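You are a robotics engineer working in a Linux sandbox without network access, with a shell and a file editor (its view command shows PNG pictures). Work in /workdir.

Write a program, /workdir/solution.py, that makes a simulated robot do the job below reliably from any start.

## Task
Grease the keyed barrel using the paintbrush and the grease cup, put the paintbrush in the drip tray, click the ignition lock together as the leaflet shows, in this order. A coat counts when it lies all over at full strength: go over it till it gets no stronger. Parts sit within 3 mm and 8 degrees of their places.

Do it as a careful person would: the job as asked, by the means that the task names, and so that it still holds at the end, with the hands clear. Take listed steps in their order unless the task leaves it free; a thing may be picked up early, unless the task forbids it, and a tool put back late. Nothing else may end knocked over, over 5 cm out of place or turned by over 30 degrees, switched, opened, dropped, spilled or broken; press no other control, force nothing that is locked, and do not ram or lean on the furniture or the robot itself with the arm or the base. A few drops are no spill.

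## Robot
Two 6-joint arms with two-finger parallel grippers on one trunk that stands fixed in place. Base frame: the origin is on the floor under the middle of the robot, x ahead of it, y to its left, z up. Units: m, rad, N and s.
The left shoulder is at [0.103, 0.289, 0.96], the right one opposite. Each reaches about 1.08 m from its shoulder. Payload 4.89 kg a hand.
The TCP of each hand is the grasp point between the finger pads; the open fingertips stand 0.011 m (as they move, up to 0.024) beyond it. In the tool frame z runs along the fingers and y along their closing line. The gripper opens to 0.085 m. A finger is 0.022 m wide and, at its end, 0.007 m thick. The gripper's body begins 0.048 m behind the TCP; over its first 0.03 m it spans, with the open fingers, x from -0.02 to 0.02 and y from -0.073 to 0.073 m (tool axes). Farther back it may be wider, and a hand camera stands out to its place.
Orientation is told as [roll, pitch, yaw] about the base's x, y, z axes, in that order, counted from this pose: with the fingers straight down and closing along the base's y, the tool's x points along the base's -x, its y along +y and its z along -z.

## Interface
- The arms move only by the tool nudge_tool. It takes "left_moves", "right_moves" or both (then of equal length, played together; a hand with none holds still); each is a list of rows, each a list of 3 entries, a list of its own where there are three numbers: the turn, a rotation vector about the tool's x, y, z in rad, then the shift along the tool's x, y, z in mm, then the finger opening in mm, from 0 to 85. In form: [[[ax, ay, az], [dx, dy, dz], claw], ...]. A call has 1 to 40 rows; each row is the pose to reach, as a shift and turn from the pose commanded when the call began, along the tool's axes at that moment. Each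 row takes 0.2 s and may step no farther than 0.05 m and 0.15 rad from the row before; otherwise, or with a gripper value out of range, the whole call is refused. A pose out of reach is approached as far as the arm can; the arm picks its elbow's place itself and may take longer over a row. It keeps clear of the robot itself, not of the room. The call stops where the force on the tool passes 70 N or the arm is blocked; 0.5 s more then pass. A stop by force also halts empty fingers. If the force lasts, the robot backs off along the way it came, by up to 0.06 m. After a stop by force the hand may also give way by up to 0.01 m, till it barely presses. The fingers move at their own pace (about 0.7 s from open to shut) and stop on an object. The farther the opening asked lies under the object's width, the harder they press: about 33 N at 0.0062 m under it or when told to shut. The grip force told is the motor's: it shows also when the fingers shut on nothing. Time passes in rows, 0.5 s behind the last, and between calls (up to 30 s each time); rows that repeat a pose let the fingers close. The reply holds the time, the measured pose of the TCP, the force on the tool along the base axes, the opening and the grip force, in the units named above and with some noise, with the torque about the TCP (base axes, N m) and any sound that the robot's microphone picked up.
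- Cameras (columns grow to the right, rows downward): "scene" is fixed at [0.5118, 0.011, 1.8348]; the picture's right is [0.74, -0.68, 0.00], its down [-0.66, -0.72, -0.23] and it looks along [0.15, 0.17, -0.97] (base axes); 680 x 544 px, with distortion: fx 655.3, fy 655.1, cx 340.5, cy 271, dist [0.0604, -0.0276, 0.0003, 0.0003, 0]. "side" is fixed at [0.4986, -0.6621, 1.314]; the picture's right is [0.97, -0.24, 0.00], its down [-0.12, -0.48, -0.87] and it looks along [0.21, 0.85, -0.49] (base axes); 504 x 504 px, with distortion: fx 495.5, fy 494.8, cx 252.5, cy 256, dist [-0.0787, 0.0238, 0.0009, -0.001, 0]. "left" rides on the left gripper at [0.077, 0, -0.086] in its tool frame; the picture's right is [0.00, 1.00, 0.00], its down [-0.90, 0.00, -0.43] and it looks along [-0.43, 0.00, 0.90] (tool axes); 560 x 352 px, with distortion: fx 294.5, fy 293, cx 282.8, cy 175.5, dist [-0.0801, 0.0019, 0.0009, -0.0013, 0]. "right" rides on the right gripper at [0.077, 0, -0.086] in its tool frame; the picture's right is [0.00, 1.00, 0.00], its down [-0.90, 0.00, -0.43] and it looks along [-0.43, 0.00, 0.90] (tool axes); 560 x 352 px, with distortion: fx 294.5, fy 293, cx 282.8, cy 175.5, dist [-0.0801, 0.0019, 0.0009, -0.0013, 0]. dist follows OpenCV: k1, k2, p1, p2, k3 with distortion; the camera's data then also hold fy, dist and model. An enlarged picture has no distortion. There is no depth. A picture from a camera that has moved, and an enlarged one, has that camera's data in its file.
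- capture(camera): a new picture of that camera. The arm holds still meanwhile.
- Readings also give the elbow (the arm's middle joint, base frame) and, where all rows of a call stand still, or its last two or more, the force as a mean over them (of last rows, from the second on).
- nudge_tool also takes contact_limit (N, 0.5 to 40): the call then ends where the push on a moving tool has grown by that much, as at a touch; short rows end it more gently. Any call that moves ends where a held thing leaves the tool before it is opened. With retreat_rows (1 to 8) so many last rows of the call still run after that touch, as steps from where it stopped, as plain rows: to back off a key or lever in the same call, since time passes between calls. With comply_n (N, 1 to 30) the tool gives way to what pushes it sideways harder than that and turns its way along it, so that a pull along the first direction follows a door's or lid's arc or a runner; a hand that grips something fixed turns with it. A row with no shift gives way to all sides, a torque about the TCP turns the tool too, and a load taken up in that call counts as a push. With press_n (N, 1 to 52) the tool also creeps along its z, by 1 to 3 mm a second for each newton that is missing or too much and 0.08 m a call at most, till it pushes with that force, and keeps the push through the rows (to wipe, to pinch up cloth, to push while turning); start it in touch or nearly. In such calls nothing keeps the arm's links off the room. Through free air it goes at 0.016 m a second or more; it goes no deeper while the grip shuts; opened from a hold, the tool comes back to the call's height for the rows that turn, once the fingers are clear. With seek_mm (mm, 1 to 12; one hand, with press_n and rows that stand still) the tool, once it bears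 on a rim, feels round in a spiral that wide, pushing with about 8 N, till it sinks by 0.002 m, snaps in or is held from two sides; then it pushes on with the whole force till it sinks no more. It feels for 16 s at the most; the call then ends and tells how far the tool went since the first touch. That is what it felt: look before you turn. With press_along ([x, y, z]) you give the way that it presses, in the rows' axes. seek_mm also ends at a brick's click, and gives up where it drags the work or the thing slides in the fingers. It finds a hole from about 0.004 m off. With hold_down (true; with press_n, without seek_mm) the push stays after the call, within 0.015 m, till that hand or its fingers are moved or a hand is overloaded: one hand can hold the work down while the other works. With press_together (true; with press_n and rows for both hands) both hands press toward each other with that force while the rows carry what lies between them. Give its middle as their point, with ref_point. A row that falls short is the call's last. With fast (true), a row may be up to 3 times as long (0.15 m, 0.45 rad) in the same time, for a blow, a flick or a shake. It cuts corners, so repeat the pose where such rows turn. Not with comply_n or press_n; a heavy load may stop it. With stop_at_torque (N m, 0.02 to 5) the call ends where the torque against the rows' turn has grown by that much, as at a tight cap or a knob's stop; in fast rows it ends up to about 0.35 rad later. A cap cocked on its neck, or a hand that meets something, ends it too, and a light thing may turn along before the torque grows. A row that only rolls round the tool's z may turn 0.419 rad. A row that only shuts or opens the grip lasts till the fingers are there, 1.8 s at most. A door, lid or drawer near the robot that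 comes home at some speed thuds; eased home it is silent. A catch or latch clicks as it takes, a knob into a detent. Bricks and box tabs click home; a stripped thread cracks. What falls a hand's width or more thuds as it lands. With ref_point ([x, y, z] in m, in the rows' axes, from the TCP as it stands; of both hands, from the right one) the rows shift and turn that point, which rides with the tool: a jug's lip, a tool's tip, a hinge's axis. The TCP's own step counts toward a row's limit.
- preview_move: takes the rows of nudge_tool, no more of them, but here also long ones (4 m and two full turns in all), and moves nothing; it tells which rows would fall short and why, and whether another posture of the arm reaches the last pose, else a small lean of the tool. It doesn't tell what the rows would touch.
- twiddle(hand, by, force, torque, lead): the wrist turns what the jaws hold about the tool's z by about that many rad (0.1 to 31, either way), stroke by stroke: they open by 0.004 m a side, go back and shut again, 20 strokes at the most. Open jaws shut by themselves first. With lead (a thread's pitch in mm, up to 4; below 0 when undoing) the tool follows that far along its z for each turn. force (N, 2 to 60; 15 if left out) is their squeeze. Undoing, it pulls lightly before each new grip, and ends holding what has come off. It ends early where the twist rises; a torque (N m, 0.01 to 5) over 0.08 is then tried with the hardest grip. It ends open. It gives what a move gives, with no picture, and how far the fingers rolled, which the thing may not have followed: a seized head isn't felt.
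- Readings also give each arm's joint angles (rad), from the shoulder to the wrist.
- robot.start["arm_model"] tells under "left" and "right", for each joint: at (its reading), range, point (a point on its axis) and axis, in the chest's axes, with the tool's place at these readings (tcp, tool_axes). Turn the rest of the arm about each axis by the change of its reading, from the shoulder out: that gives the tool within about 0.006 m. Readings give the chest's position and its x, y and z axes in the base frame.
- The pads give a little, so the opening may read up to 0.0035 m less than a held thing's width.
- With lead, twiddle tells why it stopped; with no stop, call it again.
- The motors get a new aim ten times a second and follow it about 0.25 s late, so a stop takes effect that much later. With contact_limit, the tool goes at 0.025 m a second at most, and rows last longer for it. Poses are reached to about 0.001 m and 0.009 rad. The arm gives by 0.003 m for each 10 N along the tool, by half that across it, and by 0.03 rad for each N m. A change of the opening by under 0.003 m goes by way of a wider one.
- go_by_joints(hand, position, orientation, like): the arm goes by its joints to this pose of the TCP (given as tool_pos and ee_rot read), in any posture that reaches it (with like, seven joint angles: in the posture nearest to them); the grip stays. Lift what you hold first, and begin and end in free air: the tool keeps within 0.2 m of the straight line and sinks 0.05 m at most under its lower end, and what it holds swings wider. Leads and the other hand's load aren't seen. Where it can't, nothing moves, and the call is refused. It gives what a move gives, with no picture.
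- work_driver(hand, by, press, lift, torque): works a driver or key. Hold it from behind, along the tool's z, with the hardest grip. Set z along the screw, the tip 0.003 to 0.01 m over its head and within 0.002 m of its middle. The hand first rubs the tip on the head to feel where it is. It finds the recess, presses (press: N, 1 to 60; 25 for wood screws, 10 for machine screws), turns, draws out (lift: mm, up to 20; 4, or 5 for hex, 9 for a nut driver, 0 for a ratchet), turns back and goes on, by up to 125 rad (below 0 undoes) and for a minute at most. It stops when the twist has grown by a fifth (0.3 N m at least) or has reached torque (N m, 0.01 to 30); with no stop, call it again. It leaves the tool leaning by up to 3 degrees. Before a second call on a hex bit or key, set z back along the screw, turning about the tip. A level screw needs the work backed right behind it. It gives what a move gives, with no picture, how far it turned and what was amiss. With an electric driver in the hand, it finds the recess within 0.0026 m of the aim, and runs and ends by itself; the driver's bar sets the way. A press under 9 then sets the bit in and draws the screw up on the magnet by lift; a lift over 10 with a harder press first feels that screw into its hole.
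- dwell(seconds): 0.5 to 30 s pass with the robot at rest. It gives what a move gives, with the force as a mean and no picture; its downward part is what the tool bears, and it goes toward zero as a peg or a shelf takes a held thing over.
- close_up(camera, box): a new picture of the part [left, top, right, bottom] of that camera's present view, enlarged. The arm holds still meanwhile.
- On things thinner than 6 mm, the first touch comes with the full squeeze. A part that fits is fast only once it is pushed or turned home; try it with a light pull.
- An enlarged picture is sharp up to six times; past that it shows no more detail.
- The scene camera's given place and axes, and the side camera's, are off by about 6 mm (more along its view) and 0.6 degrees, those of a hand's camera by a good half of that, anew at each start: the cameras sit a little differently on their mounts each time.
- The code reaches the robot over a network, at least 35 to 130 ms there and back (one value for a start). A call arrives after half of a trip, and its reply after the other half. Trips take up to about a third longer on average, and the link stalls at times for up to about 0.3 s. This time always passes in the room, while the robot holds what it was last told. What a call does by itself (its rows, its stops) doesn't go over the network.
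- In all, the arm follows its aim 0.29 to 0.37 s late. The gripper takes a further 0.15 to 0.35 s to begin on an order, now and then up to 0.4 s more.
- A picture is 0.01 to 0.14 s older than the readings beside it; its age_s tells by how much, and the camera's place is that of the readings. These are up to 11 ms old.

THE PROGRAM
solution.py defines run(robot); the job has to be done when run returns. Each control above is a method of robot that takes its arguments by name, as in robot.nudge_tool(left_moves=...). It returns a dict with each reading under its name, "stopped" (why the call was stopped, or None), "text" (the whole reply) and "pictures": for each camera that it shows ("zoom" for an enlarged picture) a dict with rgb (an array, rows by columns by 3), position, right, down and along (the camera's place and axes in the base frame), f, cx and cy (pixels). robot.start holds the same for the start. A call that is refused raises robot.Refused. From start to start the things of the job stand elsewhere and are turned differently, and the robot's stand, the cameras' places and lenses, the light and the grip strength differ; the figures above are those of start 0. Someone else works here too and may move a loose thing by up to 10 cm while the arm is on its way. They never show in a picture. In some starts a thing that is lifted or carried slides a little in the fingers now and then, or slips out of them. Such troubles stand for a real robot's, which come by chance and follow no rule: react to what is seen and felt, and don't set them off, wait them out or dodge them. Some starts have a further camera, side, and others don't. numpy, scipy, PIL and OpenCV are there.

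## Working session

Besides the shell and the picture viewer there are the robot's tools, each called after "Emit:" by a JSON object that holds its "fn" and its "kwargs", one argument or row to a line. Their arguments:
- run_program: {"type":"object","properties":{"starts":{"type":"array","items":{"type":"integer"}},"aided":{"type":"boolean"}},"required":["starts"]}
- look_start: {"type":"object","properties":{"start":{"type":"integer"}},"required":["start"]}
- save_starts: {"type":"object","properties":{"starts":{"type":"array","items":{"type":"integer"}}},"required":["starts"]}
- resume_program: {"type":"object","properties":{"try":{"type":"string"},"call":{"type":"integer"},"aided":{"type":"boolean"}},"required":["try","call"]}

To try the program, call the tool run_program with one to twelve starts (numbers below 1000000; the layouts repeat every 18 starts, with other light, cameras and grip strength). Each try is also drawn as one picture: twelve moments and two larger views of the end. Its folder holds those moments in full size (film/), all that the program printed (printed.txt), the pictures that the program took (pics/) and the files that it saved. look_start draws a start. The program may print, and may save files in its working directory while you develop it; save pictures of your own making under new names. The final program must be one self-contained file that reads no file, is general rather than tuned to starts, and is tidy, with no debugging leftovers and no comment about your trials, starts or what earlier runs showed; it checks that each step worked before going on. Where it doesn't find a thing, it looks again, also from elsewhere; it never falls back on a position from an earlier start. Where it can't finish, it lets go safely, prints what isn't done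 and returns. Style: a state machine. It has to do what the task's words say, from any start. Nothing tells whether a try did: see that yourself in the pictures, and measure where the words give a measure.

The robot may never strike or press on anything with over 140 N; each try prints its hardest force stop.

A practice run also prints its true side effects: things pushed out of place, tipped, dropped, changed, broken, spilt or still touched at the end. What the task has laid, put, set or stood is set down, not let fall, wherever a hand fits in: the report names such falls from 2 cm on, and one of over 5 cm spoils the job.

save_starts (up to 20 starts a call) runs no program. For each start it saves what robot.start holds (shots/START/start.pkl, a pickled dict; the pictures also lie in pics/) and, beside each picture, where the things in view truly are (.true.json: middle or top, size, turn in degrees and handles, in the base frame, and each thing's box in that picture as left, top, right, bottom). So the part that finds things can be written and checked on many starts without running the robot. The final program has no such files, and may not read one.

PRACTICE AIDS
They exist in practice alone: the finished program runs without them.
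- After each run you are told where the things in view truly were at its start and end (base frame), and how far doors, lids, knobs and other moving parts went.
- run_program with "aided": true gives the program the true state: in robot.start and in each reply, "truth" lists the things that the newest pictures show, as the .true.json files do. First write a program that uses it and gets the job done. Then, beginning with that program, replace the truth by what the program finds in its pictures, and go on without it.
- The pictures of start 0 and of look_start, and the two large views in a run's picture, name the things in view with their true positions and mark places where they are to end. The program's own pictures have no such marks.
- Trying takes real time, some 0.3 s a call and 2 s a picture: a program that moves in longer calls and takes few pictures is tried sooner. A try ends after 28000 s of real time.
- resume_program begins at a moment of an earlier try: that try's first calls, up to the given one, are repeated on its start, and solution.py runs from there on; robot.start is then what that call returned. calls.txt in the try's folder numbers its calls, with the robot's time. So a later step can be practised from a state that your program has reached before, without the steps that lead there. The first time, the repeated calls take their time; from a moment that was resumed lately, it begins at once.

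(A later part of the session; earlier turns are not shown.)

View /workdir/tmp/m.png

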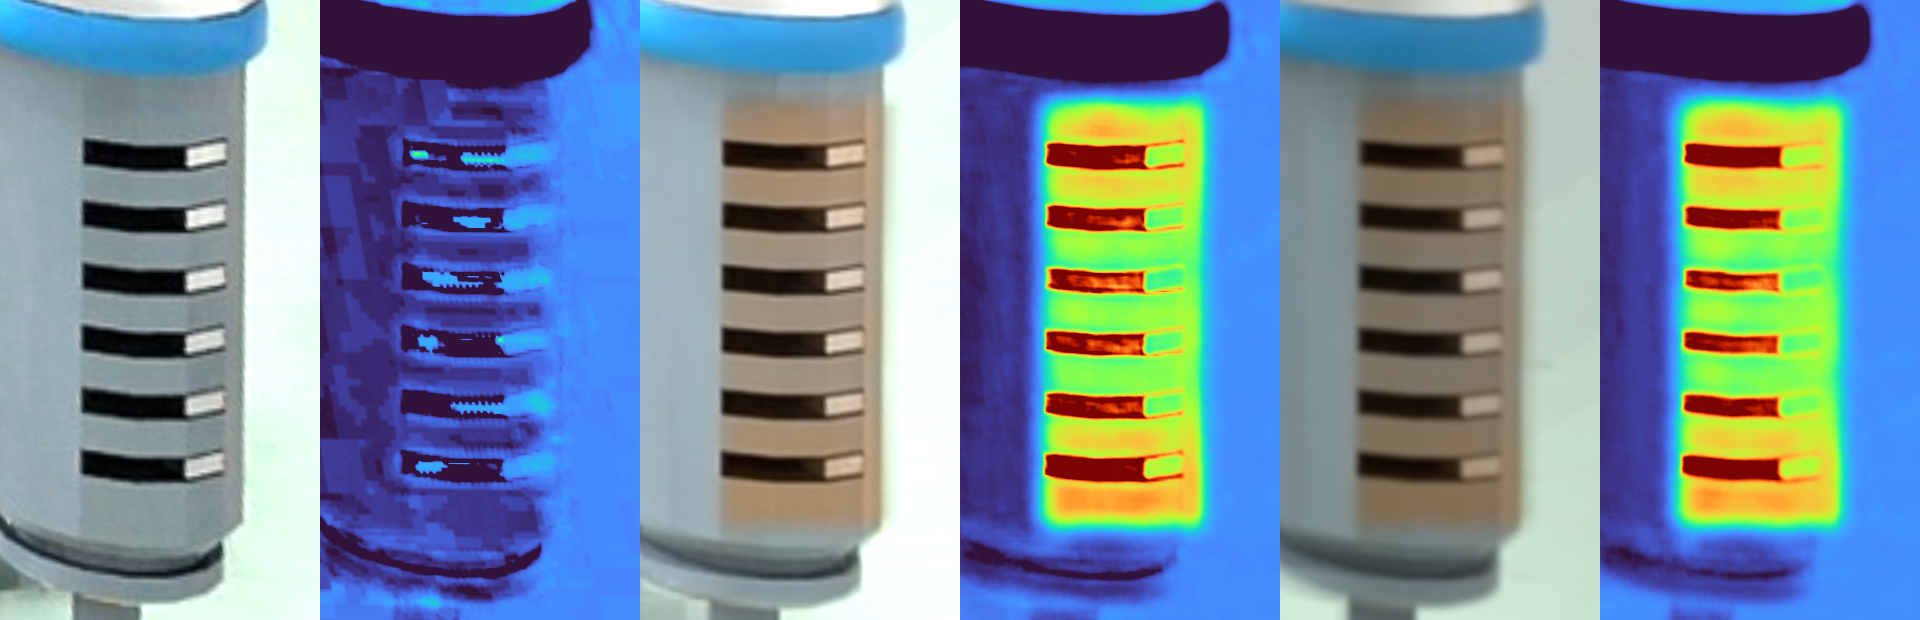

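```bash
cd /workdir; wc -l src/*.py tools/*; cat src/00_head.py src/10_arm.py src/20_shapes.py
```

```text
   105 src/00_head.py
   190 src/10_arm.py
   140 src/20_shapes.py
   180 src/30_models.py
   279 src/40_vision.py
    66 src/45_rig.py
   155 src/50_bench.py
   208 src/55_plan.py
    43 src/60_pilot.py
   218 src/65_eyes.py
   172 src/70_hands.py
   109 src/75_painter.py
   125 src/80_job.py
    80 tools/base.py
     2 tools/build.sh
    16 tools/coat.py
    58 tools/collect.py
    99 tools/dev.py
    44 tools/dev_old.py
    10 tools/ds.py
    15 tools/e1.py
    32 tools/e2.py
    30 tools/e3.py
    31 tools/e4.py
    40 tools/e5.py
    42 tools/e6.py
    13 tools/e7.py
    12 tools/e8.py
     4 tools/ed.py
    74 tools/lib.py
     4 tools/m1.py
    14 tools/mont.py
    17 tools/rect.py
     7 tools/strip.py
  2634 total
"""Grease the keyed barrel, lay the brush in the drip tray, click the ignition lock together.

Lengths are in mm, angles in rad, and poses are 4 x 4 matrices in the base frame.
"""
import itertools
import math
import re
from contextlib import suppress
from dataclasses import dataclass
from enum import Enum, auto
from functools import cached_property, lru_cache, reduce

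import cv2
import numpy as np
from scipy.linalg import block_diag
from scipy.spatial.transform import Rotation

DEG = np.pi / 180
UP = np.array([0.0, 0.0, 1.0])


class Trouble(Exception):
    """A step did not work out."""


# ---------------------------------------------------------------- geometry

def unit(v):
    v = np.asarray(v, float)
    return v / np.sqrt((v * v).sum(axis=-1, keepdims=True) + 1e-24)


def norm(v):
    return math.hypot(*v)


def cross(a, b):
    return np.array([a[1] * b[2] - a[2] * b[1], a[2] * b[0] - a[0] * b[2], a[0] * b[1] - a[1] * b[0]])


def wrap(angle):
    return (angle + np.pi) % (2 * np.pi) - np.pi


def turn(vector):
    return cv2.Rodrigues(np.asarray(vector, float))[0]


def turn_vector(R):
    return Rotation.from_matrix(R[:3, :3]).as_rotvec()


def spin(angle):
    return turn(UP * angle)


def swing(a, b):
    """The shortest rotation that takes direction a to direction b."""
    return turn(unit(cross(a, b)) * angle_between(a, b))


def angle_between(a, b):
    return math.atan2(norm(cross(a, b)), np.dot(a, b))


def level(angle):
    return np.array([math.cos(angle), math.sin(angle), 0.0])


def bearing(v):
    return math.atan2(v[1], v[0])


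def frame(position=(0, 0, 0), R=np.eye(3)):
    T = np.eye(4)
    T[:3, :3], T[:3, 3] = R, position
    return T


def inverse(T):
    return frame(-T[:3, :3].T @ T[:3, 3], T[:3, :3].T)


def carry(T, points):
    return np.asarray(points, float) @ T[:3, :3].T + T[:3, 3]


def shifted(T, offset):
    return frame(T[:3, 3] + offset, T[:3, :3])


def nudged(T, step):
    """T turned about its own origin by step[3:] and shifted by step[:3]."""
    return frame(T[:3, 3] + step[:3], turn(step[3:]) @ T[:3, :3])


def difference(T, start):
    """The step that nudges start onto T."""
    return np.r_[T[:3, 3] - start[:3, 3], turn_vector(T[:3, :3] @ start[:3, :3].T)]


def stiffness(shift, tilt, yaw, height=None):
    """The prior of a pose that is known to within these spreads."""
    return np.diag(np.array([shift, shift, height or shift, tilt, tilt, yaw], float) ** -2.0)

# ---------------------------------------------------------------- arms

FINGERS_DOWN = np.diag([-1.0, 1.0, -1.0])
ROLL_RANGE = 166 * DEG
REACH_SPARE = 9.0
WIDE = 85.0
GIVE = np.array([0.15, 0.15, 0.3])      # mm for each newton along the tool's axes


def tip_length(opening):
    """How far the fingertips stand beyond the TCP."""
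    return np.interp(opening, [0, 15, 30, 50, 68, 85], [24.0, 24.1, 23.5, 20.9, 16.9, 10.9])


def hand_axes(yaw, lean=0.0, towards=0.0):
    """Fingers down at this yaw, then swung by lean so that they point towards a bearing."""
    return turn(level(towards - np.pi / 2) * lean) @ spin(yaw) @ FINGERS_DOWN


@dataclass
class Load:
    """What a hand holds, where it sits in the tool's frame, and the width that it is held by."""
    thing: "Thing"
    seat: np.ndarray
    width: float


class Arm:
    """One arm: its readings, its reach and its moves."""

    def __init__(self, rig, side):
        self.rig, self.side = rig, side
        model = rig.robot.start["arm_model"][side]
        joints = 1000 * np.array(model["point"])
        across = np.array(model["axis"][1])
        self.shoulder = joints[0] + 1000 * np.array(rig.readings["chest position"])
        self.offset = float((joints[6] - joints[0]) @ across)
        flat = joints - np.outer(joints @ across, across)
        self.span = norm(flat[3] - flat[1]) + norm(flat[4] - flat[3])
        wrist = joints[5] + across * ((joints[6] - joints[5]) @ across)
        self.wrist_link = abs(float((joints[6] - joints[5]) @ model["axis"][5]))
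        self.hand_length = float((1000 * np.array(model["tcp"]) - wrist) @ model["tool_axes"][2])
        self.outward = np.sign(self.shoulder[1])
        self.rest = frame(self.shoulder + (340, 140 * self.outward, 60), hand_axes(20 * DEG * self.outward))
        self.aim, self.jaw, self.load = self.pose, min(WIDE, self.opening), None
        self.clicked = False

    def reading(self, name):
        return np.array(self.rig.readings[f"{self.side}_{name}"], float)

    @property
    def pose(self):
        axes = Rotation.from_euler("xyz", self.reading("ee_rot")).as_matrix() @ FINGERS_DOWN
        return frame(1000 * self.reading("tool_pos"), axes)

    @property
    def opening(self):
        return 1000 * float(self.reading("gripper_width"))

    @property
    def carried(self):
        return self.pose @ self.load.seat

    def wrist(self, T):
        """For a hand pose: the middle of the wrist, the link that leads to it, and the bearing of the arm."""
        middle = T[:3, 3] - self.hand_length * T[:3, 2]
        out = middle - self.shoulder
        heading = bearing(out) - math.asin(max(-1.0, min(1.0, self.offset / norm(out[:2]))))
        return middle, unit(cross(T[:3, 2], level(heading + np.pi / 2))), heading

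    def joints(self, T):
        """The middles of the three wrist joints."""
        middle, link, heading = self.wrist(T)
        second = middle - self.wrist_link * link
        return np.array([middle, second, second - self.offset * level(heading + np.pi / 2)])

    def spare(self, T):
        """How much reach is left at a hand pose."""
        stretch = norm(self.joints(T)[2] - self.shoulder)
        return min(self.span - stretch, stretch - 220)

    def roll(self, T):
        link = self.wrist(T)[1]
        return math.atan2(-T[:3, 1] @ link, -T[:3, 0] @ link)

    def reaches(self, T):
        return self.spare(T) > REACH_SPARE and abs(self.roll(T)) < ROLL_RANGE

    def heading(self, point):
        return self.wrist(frame(point, FINGERS_DOWN))[2]

    def room(self, T, other):
        """About how far this arm, at a hand pose, stays from the other arm as that stands."""
        def balls(arm, pose):
            joints = arm.joints(pose)
            forearm = joints[2] + np.outer((90, 180), unit(arm.shoulder + 300 * UP - joints[2]))
            return np.vstack([carry(pose, [(0, 0, -5), (0, 0, -65), (80, 0, -100), (0, 0, -150)]), joints, forearm])

        radii = np.array([40, 72, 30, 48, 55, 55, 60, 60, 60])
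        apart = np.linalg.norm(balls(self, T)[:, None] - balls(other, other.aim), axis=2)
        return float((apart - radii - radii[:, None]).min())

    def split(self, T):
        """Position, lean vector and a yaw that is unwrapped as the wrist can take it."""
        lean = swing(-UP, T[:3, 2])
        yaw, near = bearing(-(lean.T @ T[:3, 0])), self.wrist(T)[2] + self.roll(T)
        return np.r_[T[:3, 3], turn_vector(lean), near + wrap(yaw - near)]

    @staticmethod
    def join(v):
        return frame(v[:3], turn(v[3:6]) @ spin(v[6]) @ FINGERS_DOWN)

    def steps(self, way, step, swivel=0.14):
        """Poses, a step or a swivel apart, from the present aim through the poses of the way."""
        poses, last = [], self.split(self.aim)
        for goal in map(self.split, way):
            change = goal - last
            count = max(1, math.ceil(max(norm(change[:3]) / step, (norm(change[3:6]) + abs(change[6])) / swivel)))
            poses += [self.join(last + change * k / count) for k in range(1, count + 1)]
            last = goal
        return poses

    def drawn_in(self, T):
        """The pose drawn towards the shoulder as far as the reach needs."""
        for _ in range(30):
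            if self.spare(T) > REACH_SPARE / 2:
                break
            T = shifted(T, -4 * level(bearing(T[:3, 3] - self.shoulder)))
        return T

    def send(self, poses, **options):
        """Runs the poses as the rows of one call, listens for a click, and tells why it was stopped, if it was."""
        local = [inverse(self.aim) @ T for T in poses]
        rows = [[turn_vector(T).tolist(), T[:3, 3].tolist(), float(self.jaw)] for T in local]
        reply = self.rig.call("nudge_tool", **{self.side + "_moves": rows}, **options)
        self.aim = self.pose
        self.clicked |= bool(re.search(r"heard:.*(snap|click)", reply["text"]))
        self.rig.check_loads()
        return reply["stopped"]

    def play(self, poses, **options):
        """Runs through the poses. Tells whether a touch ended that; any other hitch is a Trouble."""
        for first in range(0, len(poses), 40):
            batch = poses[first:first + 40]
            stopped = self.send(batch, **options)
            error = difference(self.pose, batch[-1])
            if stopped and "contact_limit" in options:
                return True
            if stopped or norm(error[:3]) > 8:
                raise Trouble(f"the {self.side} arm did not arrive: {stopped or 'it fell short'}")
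            if norm(error[:3]) < 3 and norm(error[3:]) < 0.03:
                self.aim = nudged(batch[-1], 0.25 * error)
        return False

    def move(self, *way, step=45.0, **options):
        return self.play(self.steps(way, step), **options)

    def feel(self, goal, limit, step=2.0):
        """Creeps towards the goal; tells whether it touched something on the way."""
        return self.move(goal, step=step, contact_limit=limit)

    def press(self, way, force, rows=5, **options):
        self.send([self.aim] * rows, press_n=force, press_along=(way @ self.aim[:3, :3]).tolist(), **options)

    def ease(self):
        """Backs off till the hand barely presses."""
        for _ in range(3):
            force, axes = self.reading("ft_force"), self.aim[:3, :3]
            if norm(force) < 3:
                break
            self.send([shifted(self.aim, axes @ (GIVE * (force @ axes)))] * 3)

    def settle(self, goal):
        """Small corrections till the measured pose is near the goal."""
        for _ in range(2):
            error = difference(goal, self.pose)
            if norm(error[:3]) < 0.7:
                break
            self.move(nudged(self.aim, 0.7 * error))

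    def set_jaw(self, opening):
        """Opens or shuts the fingers and waits till they are at rest."""
        self.jaw = opening
        self.play([self.aim])
        for _ in range(3):
            last = self.opening
            self.play([self.aim])
            if abs(self.opening - last) < 0.6:
                break

# ---------------------------------------------------------------- shapes

def line_samples(a, b, pitch):
    """Points and tangents along a straight edge."""
    a, b = np.asarray(a, float), np.asarray(b, float)
    count = int(round(norm(b - a) / pitch))
    return np.hstack([a + np.outer(np.arange(count) + 0.5, b - a) / max(count, 1), np.tile(unit(b - a), (count, 1))])


def arc_samples(centre, radius, first, sweep, pitch):
    """Points and tangents along a level arc."""
    count = int(round(radius * sweep / pitch))
    angles = first + sweep * (np.arange(count) + 0.5) / max(count, 1)
    c, s = np.cos(angles), np.sin(angles)
    return np.c_[centre + radius * np.c_[c, s, 0 * c], -s, c, 0 * c]


@dataclass
class Round:
    """An upright cylinder, or a cone if it has another radius at its top."""
    radius: float
    low: float
    high: float
    top: float = None
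    at: tuple = (0.0, 0.0)

    def radius_at(self, z):
        if self.top is None:
            return self.radius
        return self.radius + (self.top - self.radius) * np.clip((z - self.low) / (self.high - self.low), 0, 1)

    def bounds(self):
        r = max(self.radius, self.top or 0)
        return [self.at[0] - r, self.at[1] - r, self.low], [self.at[0] + r, self.at[1] + r, self.high]

    def distance(self, p):
        across = np.sqrt((p[0] - self.at[0]) ** 2 + (p[1] - self.at[1]) ** 2) - self.radius_at(p[2])
        return np.maximum(across, np.maximum(self.low - p[2], p[2] - self.high))

    def edges(self, pitch):
        return np.vstack([arc_samples([*self.at, z], self.radius_at(z), 0, 2 * np.pi, pitch)
                          for z in {self.low, self.high}])

    def flanks(self, eye, pitch):
        """The two lines at which the wall turns away from the eye."""
        foot = np.array([*self.at, 0.0])
        half = np.arccos(self.radius / max(self.radius, norm((eye - foot)[:2])))
        ways = [level(bearing(eye - foot) + sign * half) for sign in (1, -1)]
        ends = [[foot + self.radius_at(z) * way + z * UP for z in (self.low, self.high)] for way in ways]
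        return np.vstack([line_samples(a, b, pitch) for a, b in ends])


class Block:
    """A box between pairs of x, y and z; its corners are rounded about the given axis."""

    def __init__(self, x, y, z, rounded=0.5, axis=2):
        self.limits, self.rounded = np.transpose([x, y, z]).astype(float), rounded
        self.order = np.roll([0, 1, 2], 2 - axis)
        self.back = np.r_[np.argsort(self.order), np.argsort(self.order) + 3]
        (x0, y0, self.low), (x1, y1, self.high) = self.limits[:, self.order] + np.outer([1, -1], [rounded, rounded, 0])
        self.corners = np.array([(x1, y1, 0), (x0, y1, 0), (x0, y0, 0), (x1, y0, 0)])

    def bounds(self):
        return self.limits

    def distance(self, p):
        low, high = self.limits.tolist()
        a, b, c = (np.maximum(low[k] - p[k], p[k] - high[k]) for k in self.order)
        corner = np.sqrt(np.maximum(a + self.rounded, 0) ** 2 + np.maximum(b + self.rounded, 0) ** 2)
        return np.maximum(np.where(corner > 0, corner - self.rounded, np.maximum(a, b)), c)

    def edges(self, pitch):
        samples = []
        for z, k in itertools.product({self.low, self.high}, range(4)):
            out, corner = self.rounded * level(k * np.pi / 2), self.corners[k] + z * UP
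            samples += [line_samples(self.corners[k - 1] + z * UP + out, corner + out, pitch),
                        arc_samples(corner, self.rounded, k * np.pi / 2, np.pi / 2, pitch)]
        return np.vstack(samples)[:, self.back]

    def flanks(self, eye, pitch):
        """The two corners at which the wall turns away from the eye."""
        sight, samples = bearing(eye[self.order] - self.corners.mean(axis=0)), []
        for side in (sight + np.pi / 2, sight - np.pi / 2):
            foot = self.corners[int(side // (np.pi / 2)) % 4] + self.rounded * level(side)
            samples.append(line_samples(foot + self.low * UP, foot + self.high * UP, pitch))
        return np.vstack(samples)[:, self.back]


class Shape:
    """A body made of solids less hollows, with marks drawn on it."""
    SIGHT = np.geomspace(1.0, 70.0, 22)[:, None, None]

    def __init__(self, solids, hollows=(), marks=(), pitch=1.3):
        self.solids, self.hollows, self.marks, self.pitch = solids, hollows, marks, pitch
        samples = np.vstack([piece.edges(pitch) for piece in (*solids, *hollows)])
        self.samples = np.vstack([samples[self.on_corner(samples)]] + [m.edges(pitch) for m in marks])
        corners = np.vstack([piece.bounds() for piece in solids])
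        self.low, self.high = corners.min(axis=0), corners.max(axis=0)
        self.middle, self.radius = (self.low + self.high) / 2, norm(self.high - self.low) / 2

    @cached_property
    def body(self):
        """Points spread through the inside."""
        axes = (np.arange(a + 0.4, b, 1.5 * self.pitch) for a, b in zip(self.low, self.high))
        grid = np.stack(np.meshgrid(*axes), axis=-1).reshape(-1, 3)
        return grid[self.distance(grid) < 0]

    @cached_property
    def skin(self):
        """Points on the edges and along the walls."""
        walls = [piece.flanks(1e4 * level(angle), 4 * self.pitch)
                 for piece in self.solids for angle in np.arange(4) * np.pi / 4]
        return np.vstack([self.samples] + walls)[:, :3]

    def distance(self, points):
        """About how far the points lie outside the body."""
        p = np.ascontiguousarray(np.moveaxis(points, -1, 0), np.float32)
        outside = reduce(np.minimum, (piece.distance(p) for piece in self.solids))
        return reduce(np.maximum, (-piece.distance(p) for piece in self.hollows), outside)

    def on_corner(self, samples):
        first = unit(np.cross(samples[:, 3:], np.where(abs(samples[:, 5:]) > 0.5, level(0), UP)))
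        second = np.cross(samples[:, 3:], first)
        angles = (np.arange(16) + 0.5)[:, None, None] * np.pi / 8
        around = samples[:, :3] + 0.3 * (np.cos(angles) * first + np.sin(angles) * second)
        return ~np.isin(np.sum(self.distance(around) < 0, axis=0), (0, 8, 16))

    def hides(self, points, eye, flare=0.0):
        """Whether the lines of sight, which flare by this angle, run into the body."""
        return (self.distance(points + self.SIGHT * unit(eye - points)) - flare * self.SIGHT[..., 0]).min(axis=0) < -0.2

    def outline(self, eye):
        """Points and tangents of the edges that show from this place in the body's frame."""
        samples = np.vstack([self.samples] + [piece.flanks(eye, self.pitch) for piece in self.solids])
        sight = unit(eye - samples[:, :3])
        broadside = np.abs(np.sum(sight * samples[:, 3:], axis=1)) < 0.95
        samples = samples[broadside & ~self.hides(samples[:, :3], eye)]
        return samples[:, :3], samples[:, 3:]
```

```bash
cd /workdir; cat src/30_models.py src/40_vision.py
```

```text
# ---------------------------------------------------------------- the things of the job

def screws(x, y, z, middle=(0, 0)):
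    return [Round(3.6, z, z, at=(middle[0] + a * x, middle[1] + b * y)) for a in (1, -1) for b in (1, -1)]


BENCH_HEIGHT = 740.0

# The fixtures, in the frame of the nest: its origin lies on the bench under the pocket.
SOCKET_AT = (-20.0, -88.7)
NEST = Shape([Block((-46.4, 46.5), (-52.5, 52.5), (0.6, 9.7), 2), Block((-27.2, 25.5), (-25.4, 25.4), (9.7, 18), 5)],
             [Round(16.9, 9.7, 18), Block((-27.2, 0), (-8, 8), (9.7, 18))],
             [Block((31, 40.3), (-31.5, 31.5), (10.3, 10.3))] + screws(39.5, 46, 10.4), pitch=2.0)
SOCKET = Shape([Block((-48, 8), (-116.2, -61.0), (0, 8), 2), Round(10.6, 8, 21, at=SOCKET_AT)],
               [Round(6.9, 8, 21, at=SOCKET_AT)], screws(21.5, 21.5, 8.3, SOCKET_AT))
BOARDS = Shape([Block((-80, 68), (70, 237), (0, 8), 2), Block((50, 300), (268, 430), (0, 8), 2),
                Block((-144.5, -105), (-150, 18), (0, 8), 2),
                Block((-137, -113), (-8.5, 0.5), (8, 28), 2), Block((-137, -113), (-134, -125), (8, 28), 2)],
               [Block((-132.5, -117.5), (-150, 15), (20.7, 50))],
               screws(67.5, 77, 8.3, (-6, 154)) + screws(13.5, 77.5, 8.3, (-125, -66)), pitch=2.5)
FIXTURES = (NEST, SOCKET, BOARDS)
STATION = Shape(*([piece for shape in FIXTURES for piece in getattr(shape, kind)]
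                  for kind in ("solids", "hollows", "marks")), pitch=3.0)

BRUSH_ON_REST = frame((-125, 53.6, 25), turn([90 * DEG, 0, 0]))

# What the hands keep clear of besides: the bench, the leaflet behind the work and the next station's kit.
TABLE = Shape([Block((-215, 400), (-900, 900), (-30, 0))], pitch=100)
BACKDROP = Shape([Block((0, 600), (-260, 250), (-100, 0))], pitch=100)
BACKDROP_AT = frame((165, 0, 0), turn([0, -58 * DEG, 0]))
NEXT_STATION = Shape([Block((75, 300), (295, 600), (0, 24)), Block((225, 400), (270, 600), (0, 85))], pitch=100)

# The loose things, each standing on the origin, turned as it is to end.
BASE = Shape([Round(16.2, 0.5, 24), Block((-27.3, -14), (-6.8, 6.8), (1.5, 11.6)),
              Block((-31, -27), (-4, 4), (4.5, 8.5))],
             [Round(11.5, 14, 23), Round(11.5, 23, 24, top=12.5)])
ROTOR = Shape([Round(9.8, 0, 1.9, top=11), Round(11, 1.9, 18)], [Round(6.5, 14, 17), Round(6.5, 17, 18, top=7.5)],
              [Round(11, 5, 5)])
RING = Shape([Round(14, 0, 8)], [Round(11.5, 0, 7.2), Round(11.5, 7.2, 8, top=12.3)])
HOUSING = Shape([Round(19.6, 0, 16.8), Round(12.2, 16.8, 41.6), Block((-7, 7), (-32.3, 32.3), (11, 12.8), 3)],
                [Round(16.8, 0, 13), Round(7.1, 13, 40), Round(7.1, 40, 41.6, top=8.2),
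                 Round(3.2, 11, 12.8, at=(0, 26)), Round(3.2, 11, 12.8, at=(0, -26))])
CAP = Shape([Round(15.1, 0, 11)], [Round(12.6, 0, 8), Round(8.1, 8, 9.8), Round(8.1, 9.8, 11, top=9.3)])
BARREL = Shape([Block((-1.6, 1.6), (-3.5, 3.5), (0, 2.5)), Round(5.6, 2.5, 3.8), Round(4.7, 3.8, 5), Round(6.5, 5, 29.6),
                Round(7.4, 29.6, 32.3), Round(7.1, 32.3, 33.7), Block((-4.5, 4.5), (-1, 1), (33.7, 37)),
                Block((-11.1, 11.1), (-2.9, 2.9), (37, 58.8), 5.5, axis=1)])
CUP = Shape([Round(42, 0, 52, top=44.3)], [Round(42, 38, 80, top=45.9)], [Round(43.3, 52, 52)], pitch=2.5)
TRAY = Shape([Block((-29, 29), (-149, 149), (2, 14), 10)], [Block((-26, 26), (-146, 146), (4, 40), 8)],
             [Block((-26, 26), (-146, 146), (14, 14), 8)], pitch=3.0)
BRUSH = Shape([Round(4.2, 0, 18), Round(4, 18, 48), Round(4.4, 48, 261, top=2.4)], pitch=2.0)


@lru_cache(maxsize=None)
def hand_shape(opening):
    """The gripper with its camera, in the tool's frame."""
    tip, solids = tip_length(opening), []
    for side, (width, inner, outer, back, front) in itertools.product((1, -1), (
            (11, 0, 7, 37, 0), (7.5, 7, 14, 40, 6.5), (14, 1, 32, 56, 39), (14, 1, 42, 72, 56))):
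        across = sorted(side * (opening / 2 + np.array([inner, outer])))
        solids.append(Block((-width, width), across, (tip - back, tip - front), 2, axis=1))
    solids += [Block((-20, 20), (-70, 70), (-95, -52), 12, axis=0), Round(38, -200, -100),
               Block((-55, -31), (-18, 18), (-122, -82)), Block((62, 98), (-16, 16), (-126, -82), 12, axis=1)]
    return Shape(solids, pitch=3.5)


UPRIGHT, LYING, INVERTED = 0.0, 90 * DEG, 180 * DEG


@dataclass(eq=False)
class Grip:
    """A way to hold a thing: across a width, between two heights, at one of these yaws."""
    width: float
    low: float
    high: float
    yaws: np.ndarray
    cost: float = 0.0


@dataclass(eq=False)
class Thing:
    """A loose thing: how it looks and is held, and where it is believed to be."""
    name: str
    shape: Shape
    colour: tuple               # its tint against that of the bench
    spread: tuple
    period: float = 0.0         # the yaw after which it looks the same; 0 if it is round
    step: float = 20 * DEG      # how far apart the yaws are that a search tries
    usual: tuple = (UPRIGHT,)   # the tilts at which it mostly rests
    rare: tuple = ()
    sure: float = 0.55          # a close look that scores more than this leaves no doubt
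    faintest: float = 0.1       # the least score that it has in the overview where it is
    warm_at: float = None       # a height at which it is redder than as far from its other end
    grips: tuple = ()
    seat: float = None          # the height of its foot in the finished lock
    mate: int = None            # which of the parts guides it there, if not the nest
    thumbs: float = None        # if it clicks home: the opening at which the fingertips can press on its top
    wobble: float = 0.25        # how far it may be tilted against a guess
    clicked: bool = False
    pose: np.ndarray = None
    score: float = 0.0          # that of the sighting which gave the pose
    last_seen: np.ndarray = None

    @property
    def middle(self):
        return carry(self.pose, self.shape.middle)

    @property
    def points(self):
        return self.shape.skin

    @property
    def snaps(self):
        return self.thumbs is not None

    def lose(self):
        self.last_seen, self.pose = self.middle, None

    def attitudes(self, tilts, roll, slack):
        """The turns that it may have at these tilts: a roll apart about its axis, and with its ends a slack apart."""
        for tilt in tilts:
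            count = max(1, round(2 * np.pi * self.shape.radius * math.sin(tilt) / slack))
            yaws = np.arange(0, max(self.period - DEG, DEG), self.step if count == 1 else roll)
            for heading, yaw in itertools.product(np.arange(count) * 2 * np.pi / count, yaws):
                yield turn(level(heading) * tilt) @ spin(heading + yaw)

    def placed(self, middle, attitude):
        return frame(middle - attitude @ self.shape.middle, attitude)

    def right_way_round(self, pose, views):
        """The pose, turned end for end if the thing's colours say so."""
        def warmth(height):
            found = []
            for view in views:
                facing = bearing(carry(inverse(pose), view.eye)) + np.linspace(-1, 1, 9)
                points = [self.shape.high[0] * level(angle) + (height + rise) * UP
                          for angle in facing for rise in (-1, 0, 1)]
                found.append(tint(view.colours(carry(pose, points))) @ (0, 1, -1))
            return np.mean(found)

        length = self.shape.high[2]
        if self.warm_at is not None and warmth(length - self.warm_at) > warmth(self.warm_at) + 0.03:
            return pose @ frame(length * UP, turn([np.pi, 0, 0]))
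        return pose


ANY_YAW = np.arange(0, 360, 15) * DEG
FACETS = np.arange(11.25, 360, 22.5) * DEG
KEY_FLATS = Grip(6.4, 38, 58, np.array([0, 180]) * DEG)
KEY_EDGES = Grip(22.6, 42, 53, np.array([90, 270]) * DEG, cost=1.0)
BARREL_SIDES = Grip(13.0, 6, 28, np.array([90, 270]) * DEG, cost=1.0)
HANDLE = Grip(8.0, 83, 110, ANY_YAW)
HANDLE_MIDDLE = Grip(7.6, 110, 160, ANY_YAW)


def lock_parts():
    """The parts in the order of the leaflet."""
    return [
        Thing("switch base", BASE, (-1.15, 0.1, 0.13), (0.5, 0.09, 0.12), 360 * DEG,
              rare=(LYING, INVERTED), grips=(Grip(32.4, 1, 24, FACETS),), seat=10),
        Thing("contact rotor", ROTOR, (0.2, 0.13, 0.06), (0.4, 0.06, 0.06), usual=(UPRIGHT, LYING),
              rare=(INVERTED,), sure=0.6, warm_at=3.5, grips=(Grip(22, 2, 18, ANY_YAW),), seat=24, mate=0),
        Thing("detent ring", RING, (-0.3, 0.3, -0.65), (0.5, 0.17, 0.45),
              rare=(LYING, INVERTED), sure=0.66, grips=(Grip(28, 0, 8, ANY_YAW),), seat=34, mate=1),
        Thing("ignition housing", HOUSING, (-0.3, 0.06, 0.12), (0.9, 0.05, 0.06), 180 * DEG, sure=0.52,
              rare=(LYING, INVERTED), grips=(Grip(24.4, 17, 41.5, FACETS), Grip(39.2, 0, 16.5, FACETS, cost=1.5)),
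              seat=29, mate=0, thumbs=14),
        Thing("face cap", CAP, (-0.1, 0.12, 0.06), (0.8, 0.06, 0.06),
              rare=(LYING, INVERTED), sure=0.62, grips=(Grip(30.2, 0, 11, ANY_YAW),), seat=63, mate=3, thumbs=18),
        Thing("keyed barrel", BARREL, (-0.85, 0.07, 0.1), (0.5, 0.08, 0.1), 180 * DEG,
              usual=(UPRIGHT, LYING), sure=0.45, grips=(KEY_FLATS, KEY_EDGES, BARREL_SIDES), seat=39, mate=3, thumbs=0)]


def grease_kit():
    """The cup, the tray and the brush."""
    return [
        Thing("grease cup", CUP, (-0.75, 0.22, -0.65), (0.6, 0.25, 0.5), faintest=0.4, wobble=0.002),
        Thing("drip tray", TRAY, (-0.05, 0.09, 0.1), (0.6, 0.06, 0.07), 180 * DEG, 3 * DEG, faintest=0.4, wobble=0.002),
        Thing("paintbrush", BRUSH, (-0.1, 0.33, -1.1), (0.5, 0.2, 0.7), usual=(LYING,), faintest=0.25,
              warm_at=226, grips=(HANDLE,), wobble=0.04)]

# ---------------------------------------------------------------- pictures

FINE = (2, 1.3, 0.8, 0.6, 0.6)      # how far a fit that starts close looks for edges, round by round
VIEW_ERROR = 0.6                    # by about this much a view is out of place against the others


def camera_pose(picture):
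    return frame(1000 * np.array(picture["position"]),
                 np.transpose([picture["right"], picture["down"], picture["along"]]))


def sample(image, pixels):
    flat = np.asarray(pixels, np.float32).reshape(len(pixels), -1, 2)
    values = cv2.remap(image, flat, None, cv2.INTER_LINEAR, borderMode=cv2.BORDER_REPLICATE)
    return values.reshape(*pixels.shape[:-1], -1)


def tint(rgb):
    """Brightness, redness and blueness on a log scale."""
    tone = np.log(rgb + 8)
    return np.stack([tone.mean(axis=-1), tone[..., 0] - tone[..., 1], tone[..., 2] - tone[..., 1]], axis=-1)


def in_sight(points, eye, screens):
    """Which points none of the screens, pairs of shape and pose, hides from the eye."""
    seen = np.ones(len(points), bool)
    for screen, place in screens:
        seen &= ~screen.hides(carry(inverse(place), points), carry(inverse(place), eye), 0.04)
    return seen


class View:
    """An undistorted picture and the pose of its camera."""

    def __init__(self, picture, pose, distance):
        self.pose, self.f, self.distance = pose, picture["f"], distance
        self.centre = np.array([picture["cx"], picture["cy"]])
        self.rgb = np.asarray(picture["rgb"], np.float32)
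        self.size = np.array(self.rgb.shape[1::-1])
        self.tone = cv2.GaussianBlur(np.log(self.rgb + 25), (0, 0), 0.9)
        self.grains = {}

    @property
    def eye(self):
        return self.pose[:3, 3]

    def grain(self, shrink):
        """The direction of the edges, as a vector at twice its angle that saturates with contrast."""
        if shrink not in self.grains:
            tone = cv2.resize(self.tone, None, fx=shrink, fy=shrink, interpolation=cv2.INTER_AREA)
            gx, gy = (cv2.Sobel(tone, -1, dx, 1 - dx, scale=1 / 8) for dx in (1, 0))
            xx, yy, xy = (np.sum(a * b, axis=2) for a, b in ((gx, gx), (gy, gy), (gx, gy)))
            grain = np.dstack([xx - yy, 2 * xy]) / (xx + yy + 0.04 ** 2)[..., None]
            self.grains[shrink] = cv2.GaussianBlur(grain, (0, 0), 0.8)
        return self.grains[shrink]

    def on_level(self, pixels, height):
        """Where the rays through these pixels meet a level plane."""
        flat = (np.asarray(pixels, float) - self.centre) / self.f
        rays = np.concatenate([flat, np.ones_like(flat[..., :1])], axis=-1) @ self.pose[:3, :3].T
        return self.eye + rays * (height - self.eye[2]) / rays[..., 2:]

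    def project(self, points):
        local = carry(inverse(self.pose), points)
        return self.centre + self.f * local[..., :2] / np.maximum(local[..., 2:], 1.0)

    def shows(self, points, margin=3):
        pixels = self.project(points)
        return np.all((pixels > margin) & (pixels < self.size - margin), axis=-1)

    def sees(self, points, screens):
        return self.shows(points) & in_sight(points, self.eye, screens)

    def colours(self, points):
        return sample(self.rgb, self.project(points))

    def blue_spot(self, height, mask=1.0):
        """The middle of the bluest patch, taken to lie at this height; or None if nothing is blue."""
        blueness = tint(cv2.GaussianBlur(self.rgb, (0, 0), 1)) @ (0, -1, 1) * mask
        pixels = np.argwhere(blueness > max(0.55, 0.65 * blueness.max()))[:, ::-1]
        return self.on_level(np.median(pixels, axis=0), height) if len(pixels) > 5 else None

    def edges(self, shape, pose, screens=()):
        """The shape's edge points in this picture, and the ways across the edges."""
        points, tangents = shape.outline(carry(inverse(pose), self.eye))
        points, tangents = carry(pose, points), tangents @ pose[:3, :3].T
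        seen = self.sees(points, screens)
        return points[seen], unit(np.cross(tangents, points - self.eye))[seen]

    def strokes(self, shape, pose, screens=()):
        """The pixels of the shape's edges and the grain that is expected at them."""
        points, across = self.edges(shape, pose, screens)
        pixels = self.project(points)
        normal = unit(self.project(points + 0.1 * across) - pixels)
        return pixels, np.c_[2 * normal[:, 0] ** 2 - 1, 2 * normal.prod(axis=1)]

    def shrink_for(self, shape, coarse=1.0):
        return min(1.0, 2 * self.distance / self.f / shape.pitch / coarse)

    def support(self, shape, pose, screens=()):
        """For each edge point, from -1 to 1, how well the picture bears it out."""
        pixels, expected = self.strokes(shape, pose, screens)
        if len(pixels) < 10:
            return np.zeros(10)
        shrink = self.shrink_for(shape)
        return np.sum(sample(self.grain(shrink), (pixels + 0.5) * shrink - 0.5) * expected, axis=1)

    def search(self, shape, pose, radius, coarse=1.0, likeness=None, screens=()):
        """The pose slid level, by up to the radius, to where it suits the picture best; and its score.

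        The score tells how well the edges agree and, given a map of that, how like the colour is.
        """
        pixels, expected = self.strokes(shape, pose, screens)
        if len(pixels) < 10:
            return pose, 0.0
        shrink, middle = self.shrink_for(shape, coarse), carry(pose, shape.middle)
        room = int(radius * shrink * self.f / norm(middle - self.eye))

        def overlap(image, scale, places, values):
            cells = np.round((places + 0.5) * shrink - 0.5).astype(int)
            low, size = cells.min(axis=0), np.ptp(cells, axis=0) + 1
            template = np.zeros((size[1], size[0], *image.shape[2:]), np.float32)
            np.add.at(template, tuple((cells - low).T[::-1]), values)
            window = cv2.warpAffine(image, np.c_[scale * np.eye(2), room - low], tuple(map(int, size + 2 * room)))
            return cv2.matchTemplate(window, template, cv2.TM_CCORR) / len(places)

        scores = overlap(self.grain(shrink), 1.0, pixels, expected)
        if likeness is not None:
            scores *= overlap(likeness, shrink, self.project(carry(pose, shape.body)), 1.0)
        _, best, _, cell = cv2.minMaxLoc(scores)
        moved = self.on_level(self.project(middle) + (np.array(cell) - room) / shrink, middle[2])
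        return shifted(pose, moved - middle), best

    def match(self, shape, pose, reach, screens=()):
        """For each edge point: the way across, how far off a picture edge lies, and its weight."""
        points, across = self.edges(shape, pose, screens)
        if len(points) == 0:
            return points, across, np.zeros(0), np.zeros(0)
        pixel = norm(points[0] - self.eye) / self.f
        step = max(0.5 * pixel, reach / 24)
        offsets = step * np.arange(-int(reach / step) - 2, int(reach / step) + 3)
        lines = points[:, None] + offsets[:, None] * across[:, None]
        along = unit(np.cross(across, points - self.eye))[:, None] * max(pixel, 0.3)
        tone = sum(sample(self.tone, self.project(lines + k * along)) for k in (-1, 0, 1)) / 3
        slope = np.linalg.norm(tone[:, 2:] - tone[:, :-2], axis=2) * max(pixel, step) / (2 * step)
        left, middle, right = slope[:, :-2], slope[:, 1:-1], slope[:, 2:]
        strength = np.where((middle >= left) & (middle > right), middle / (middle + 0.06), 0)
        best = np.argmax(strength * np.exp(-1.5 * (offsets[2:-2] / reach) ** 2), axis=1)
        a, b, c, weight = (v[np.arange(len(best)), best] for v in (left, middle, right, strength))
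        found = offsets[2:-2][best] + 0.5 * step * (c - a) / np.maximum(2 * b - a - c, 1e-6)
        return points, across, np.where(weight > 0, found, 0), weight ** 2


def overhead(views, low, high, height, scale):
    """One view straight down, between two corners of a level, from views that share their eye."""
    eye = views[0].eye
    xs, ys = np.arange(low[0], high[0], 1 / scale), np.arange(high[1], low[1], -1 / scale)
    ground = np.dstack([*np.meshgrid(xs, ys), np.full((len(ys), len(xs)), height)])
    total, weight = 0.0, 1e-6
    for view in views:
        pixels = view.project(ground)
        inside = np.minimum(pixels, view.size - 1 - pixels).min(axis=2, keepdims=True)
        share = np.clip(inside, 1e-2, 40) ** 2 * view.f ** 4
        total, weight = total + share * sample(view.rgb, pixels), weight + share
    picture = dict(rgb=total / weight, f=scale * (eye[2] - height),
                   cx=scale * (eye[0] - xs[0]), cy=scale * (ys[0] - eye[1]))
    return View(picture, frame(eye, np.diag([1.0, -1.0, -1.0])), eye[2] - height)


def solve(jacobian, offsets, weights, scale, prior, pull):
    """A robust least-squares step that is drawn towards pull with the prior's stiffness."""
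    errors = np.zeros(len(offsets))
    for _ in range(5):
        w = weights / (1 + (errors / scale) ** 2) / max(scale, 0.3) ** 2 / 8
        step = np.linalg.solve(jacobian.T @ (w[:, None] * jacobian) + prior,
                               jacobian.T @ (w * offsets) + prior @ pull)
        errors = offsets - jacobian @ step
    return step


def agreement(offsets, weights, reach):
    return float(np.mean(np.sqrt(weights) * np.exp(-(offsets / (0.6 * reach)) ** 2)))


def grip_stiffness(hand, pose):
    """The prior of a held thing, which slides and pivots on the pads but stays between them."""
    lever = carry(hand, (0, 0, 18)) - pose[:3, 3]
    at_pads = np.block([[np.eye(3), np.cross(np.eye(3), lever).T], [np.zeros((3, 3)), np.eye(3)]])
    scaled = np.kron(np.eye(2), hand[:3, :3].T) @ at_pads / np.array([[2.0], [0.7], [2.0], [0.02], [0.08], [0.08]])
    return scaled.T @ scaled


def fit(shape, guess, views, prior, reaches=(4, 3, 2, 1.3, 0.8, 0.6), screens=()):
    """The pose at which the shape lies on the edges in the pictures."""
    pose, errors = guess, np.zeros(3 * len(views))
    shares = np.kron(np.eye(len(views)) - 1 / len(views), np.eye(3)).reshape(len(views), 3, -1)
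    prior = block_diag(prior, np.eye(len(errors)) / VIEW_ERROR ** 2)
    for reach in reaches:
        found = []
        for view, share in zip(views, shares):
            points, across, offsets, weights = view.match(shape, shifted(pose, share @ errors), reach, screens)
            found.append((np.hstack([across, np.cross(points - pose[:3, 3], across), across @ share]), offsets, weights))
        jacobian, offsets, weights = (np.concatenate(column) for column in zip(*found))
        if len(offsets) < 10:
            return guess
        step = solve(jacobian, offsets, weights, 0.35 * reach, prior, np.r_[difference(guess, pose), -errors])
        pose, errors = nudged(pose, step[:6]), errors + step[6:]
    return pose


class Sighting:
    """A pose with the mean and the net sum of the support that some views give it, less any doubt."""

    def __init__(self, shape, pose, views, screens, doubt=0.0):
        support = np.concatenate([view.support(shape, pose, screens) for view in views]) - doubt
        self.pose, self.score, self.evidence = pose, support.mean(), np.sum(support - 0.25)


def best_of(shape, poses, views, screens):
    return max((Sighting(shape, pose, views, screens) for pose in poses), key=lambda seen: seen.evidence)


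def meeting(views, points, near):
    """Where the lines of sight through the points, one for each view, meet; as near to a place as they leave free."""
    normal, pull = 0.003 * np.eye(3), np.zeros(3)
    for view, point in zip(views, points):
        ray = unit(point - view.eye)
        across = np.eye(3) - np.outer(ray, ray)
        normal, pull = normal + across, pull + across @ (point - near)
    return near + np.linalg.solve(normal, pull)


def candidates(shape, guesses, views, radius, prior, screens):
    """The likeliest few poses of a shape that lies within the radius of one of the guessed poses."""
    def slid(guess, reach):
        middle = carry(guess, shape.middle)
        poses, scores = zip(*(view.search(shape, guess, reach, 1.5, screens=screens) for view in views))
        return sum(scores), shifted(guess, meeting(views, [carry(p, shape.middle) for p in poses], middle) - middle)

    for reach, keep in ((radius, 24), (2.5, 4)):
        tried = sorted((slid(guess, reach) for guess in guesses), key=lambda entry: -entry[0])
        guesses = [pose for _, pose in tried[:keep]]
    return [fit(shape, pose, views, prior, screens=screens) for pose in guesses]


def polish(thing, poses, views, prior, screens):
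    """The best close fit from these poses; what is not round is also tried turned a little about its axis."""
    shape = thing.shape
    seen = best_of(shape, [fit(shape, pose, views, prior, FINE, screens) for pose in poses], views, screens)
    if thing.period:
        turned = best_of(shape, [seen.pose @ frame(R=spin(yaw)) for yaw in np.arange(-6, 7) * 2.5 * DEG], views, screens)
        seen = best_of(shape, [seen.pose, fit(shape, turned.pose, views, prior, FINE, screens)], views, screens)
    return seen


def calibrate(views, told, guess):
    """A hand camera's true mount and the nest's pose, from views of it at several hand poses."""
    hands = [view.pose @ inverse(told) for view in views]
    seen = [fit(NEST, view.search(NEST, guess, 20)[0], [view], stiffness(5, 0.005, 0.03)) for view in views]
    prior = np.diag(np.r_[np.diag(stiffness(3.5, 0.006, 0.006)), np.diag(stiffness(20, 0.0003, 0.1))])
    mount, nest = told, guess
    for reach in (2.0, 2.0, 1.3, 1.0, 0.8, 0.6, 0.6):
        found = []
        for view, hand, pose in zip(views, hands, seen):
            points, across, offsets, weights = view.match(NEST, pose, reach)
            expected = carry(view.pose @ inverse(hand @ mount) @ nest @ inverse(pose), points)
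            of_mount = np.hstack([across @ hand[:3, :3], np.cross(points - view.eye, across) @ hand[:3, :3]])
            of_nest = np.hstack([across, np.cross(points - pose[:3, 3], across)])
            offsets = offsets + np.sum((points - expected) * across, axis=1)
            found.append((np.hstack([-of_mount, of_nest]), offsets, weights))
        jacobian, offsets, weights = (np.concatenate(column) for column in zip(*found))
        step = solve(jacobian, offsets, weights, 0.35 * reach, prior,
                     np.r_[difference(told, mount), difference(guess, nest)])
        mount, nest = nudged(mount, step[:6]), nudged(nest, step[6:])
        if reach < 2:
            seen = [view.pose @ inverse(hand @ mount) @ nest for view, hand in zip(views, hands)]
    return mount, nest, agreement(offsets - jacobian @ step, weights, reach)
```

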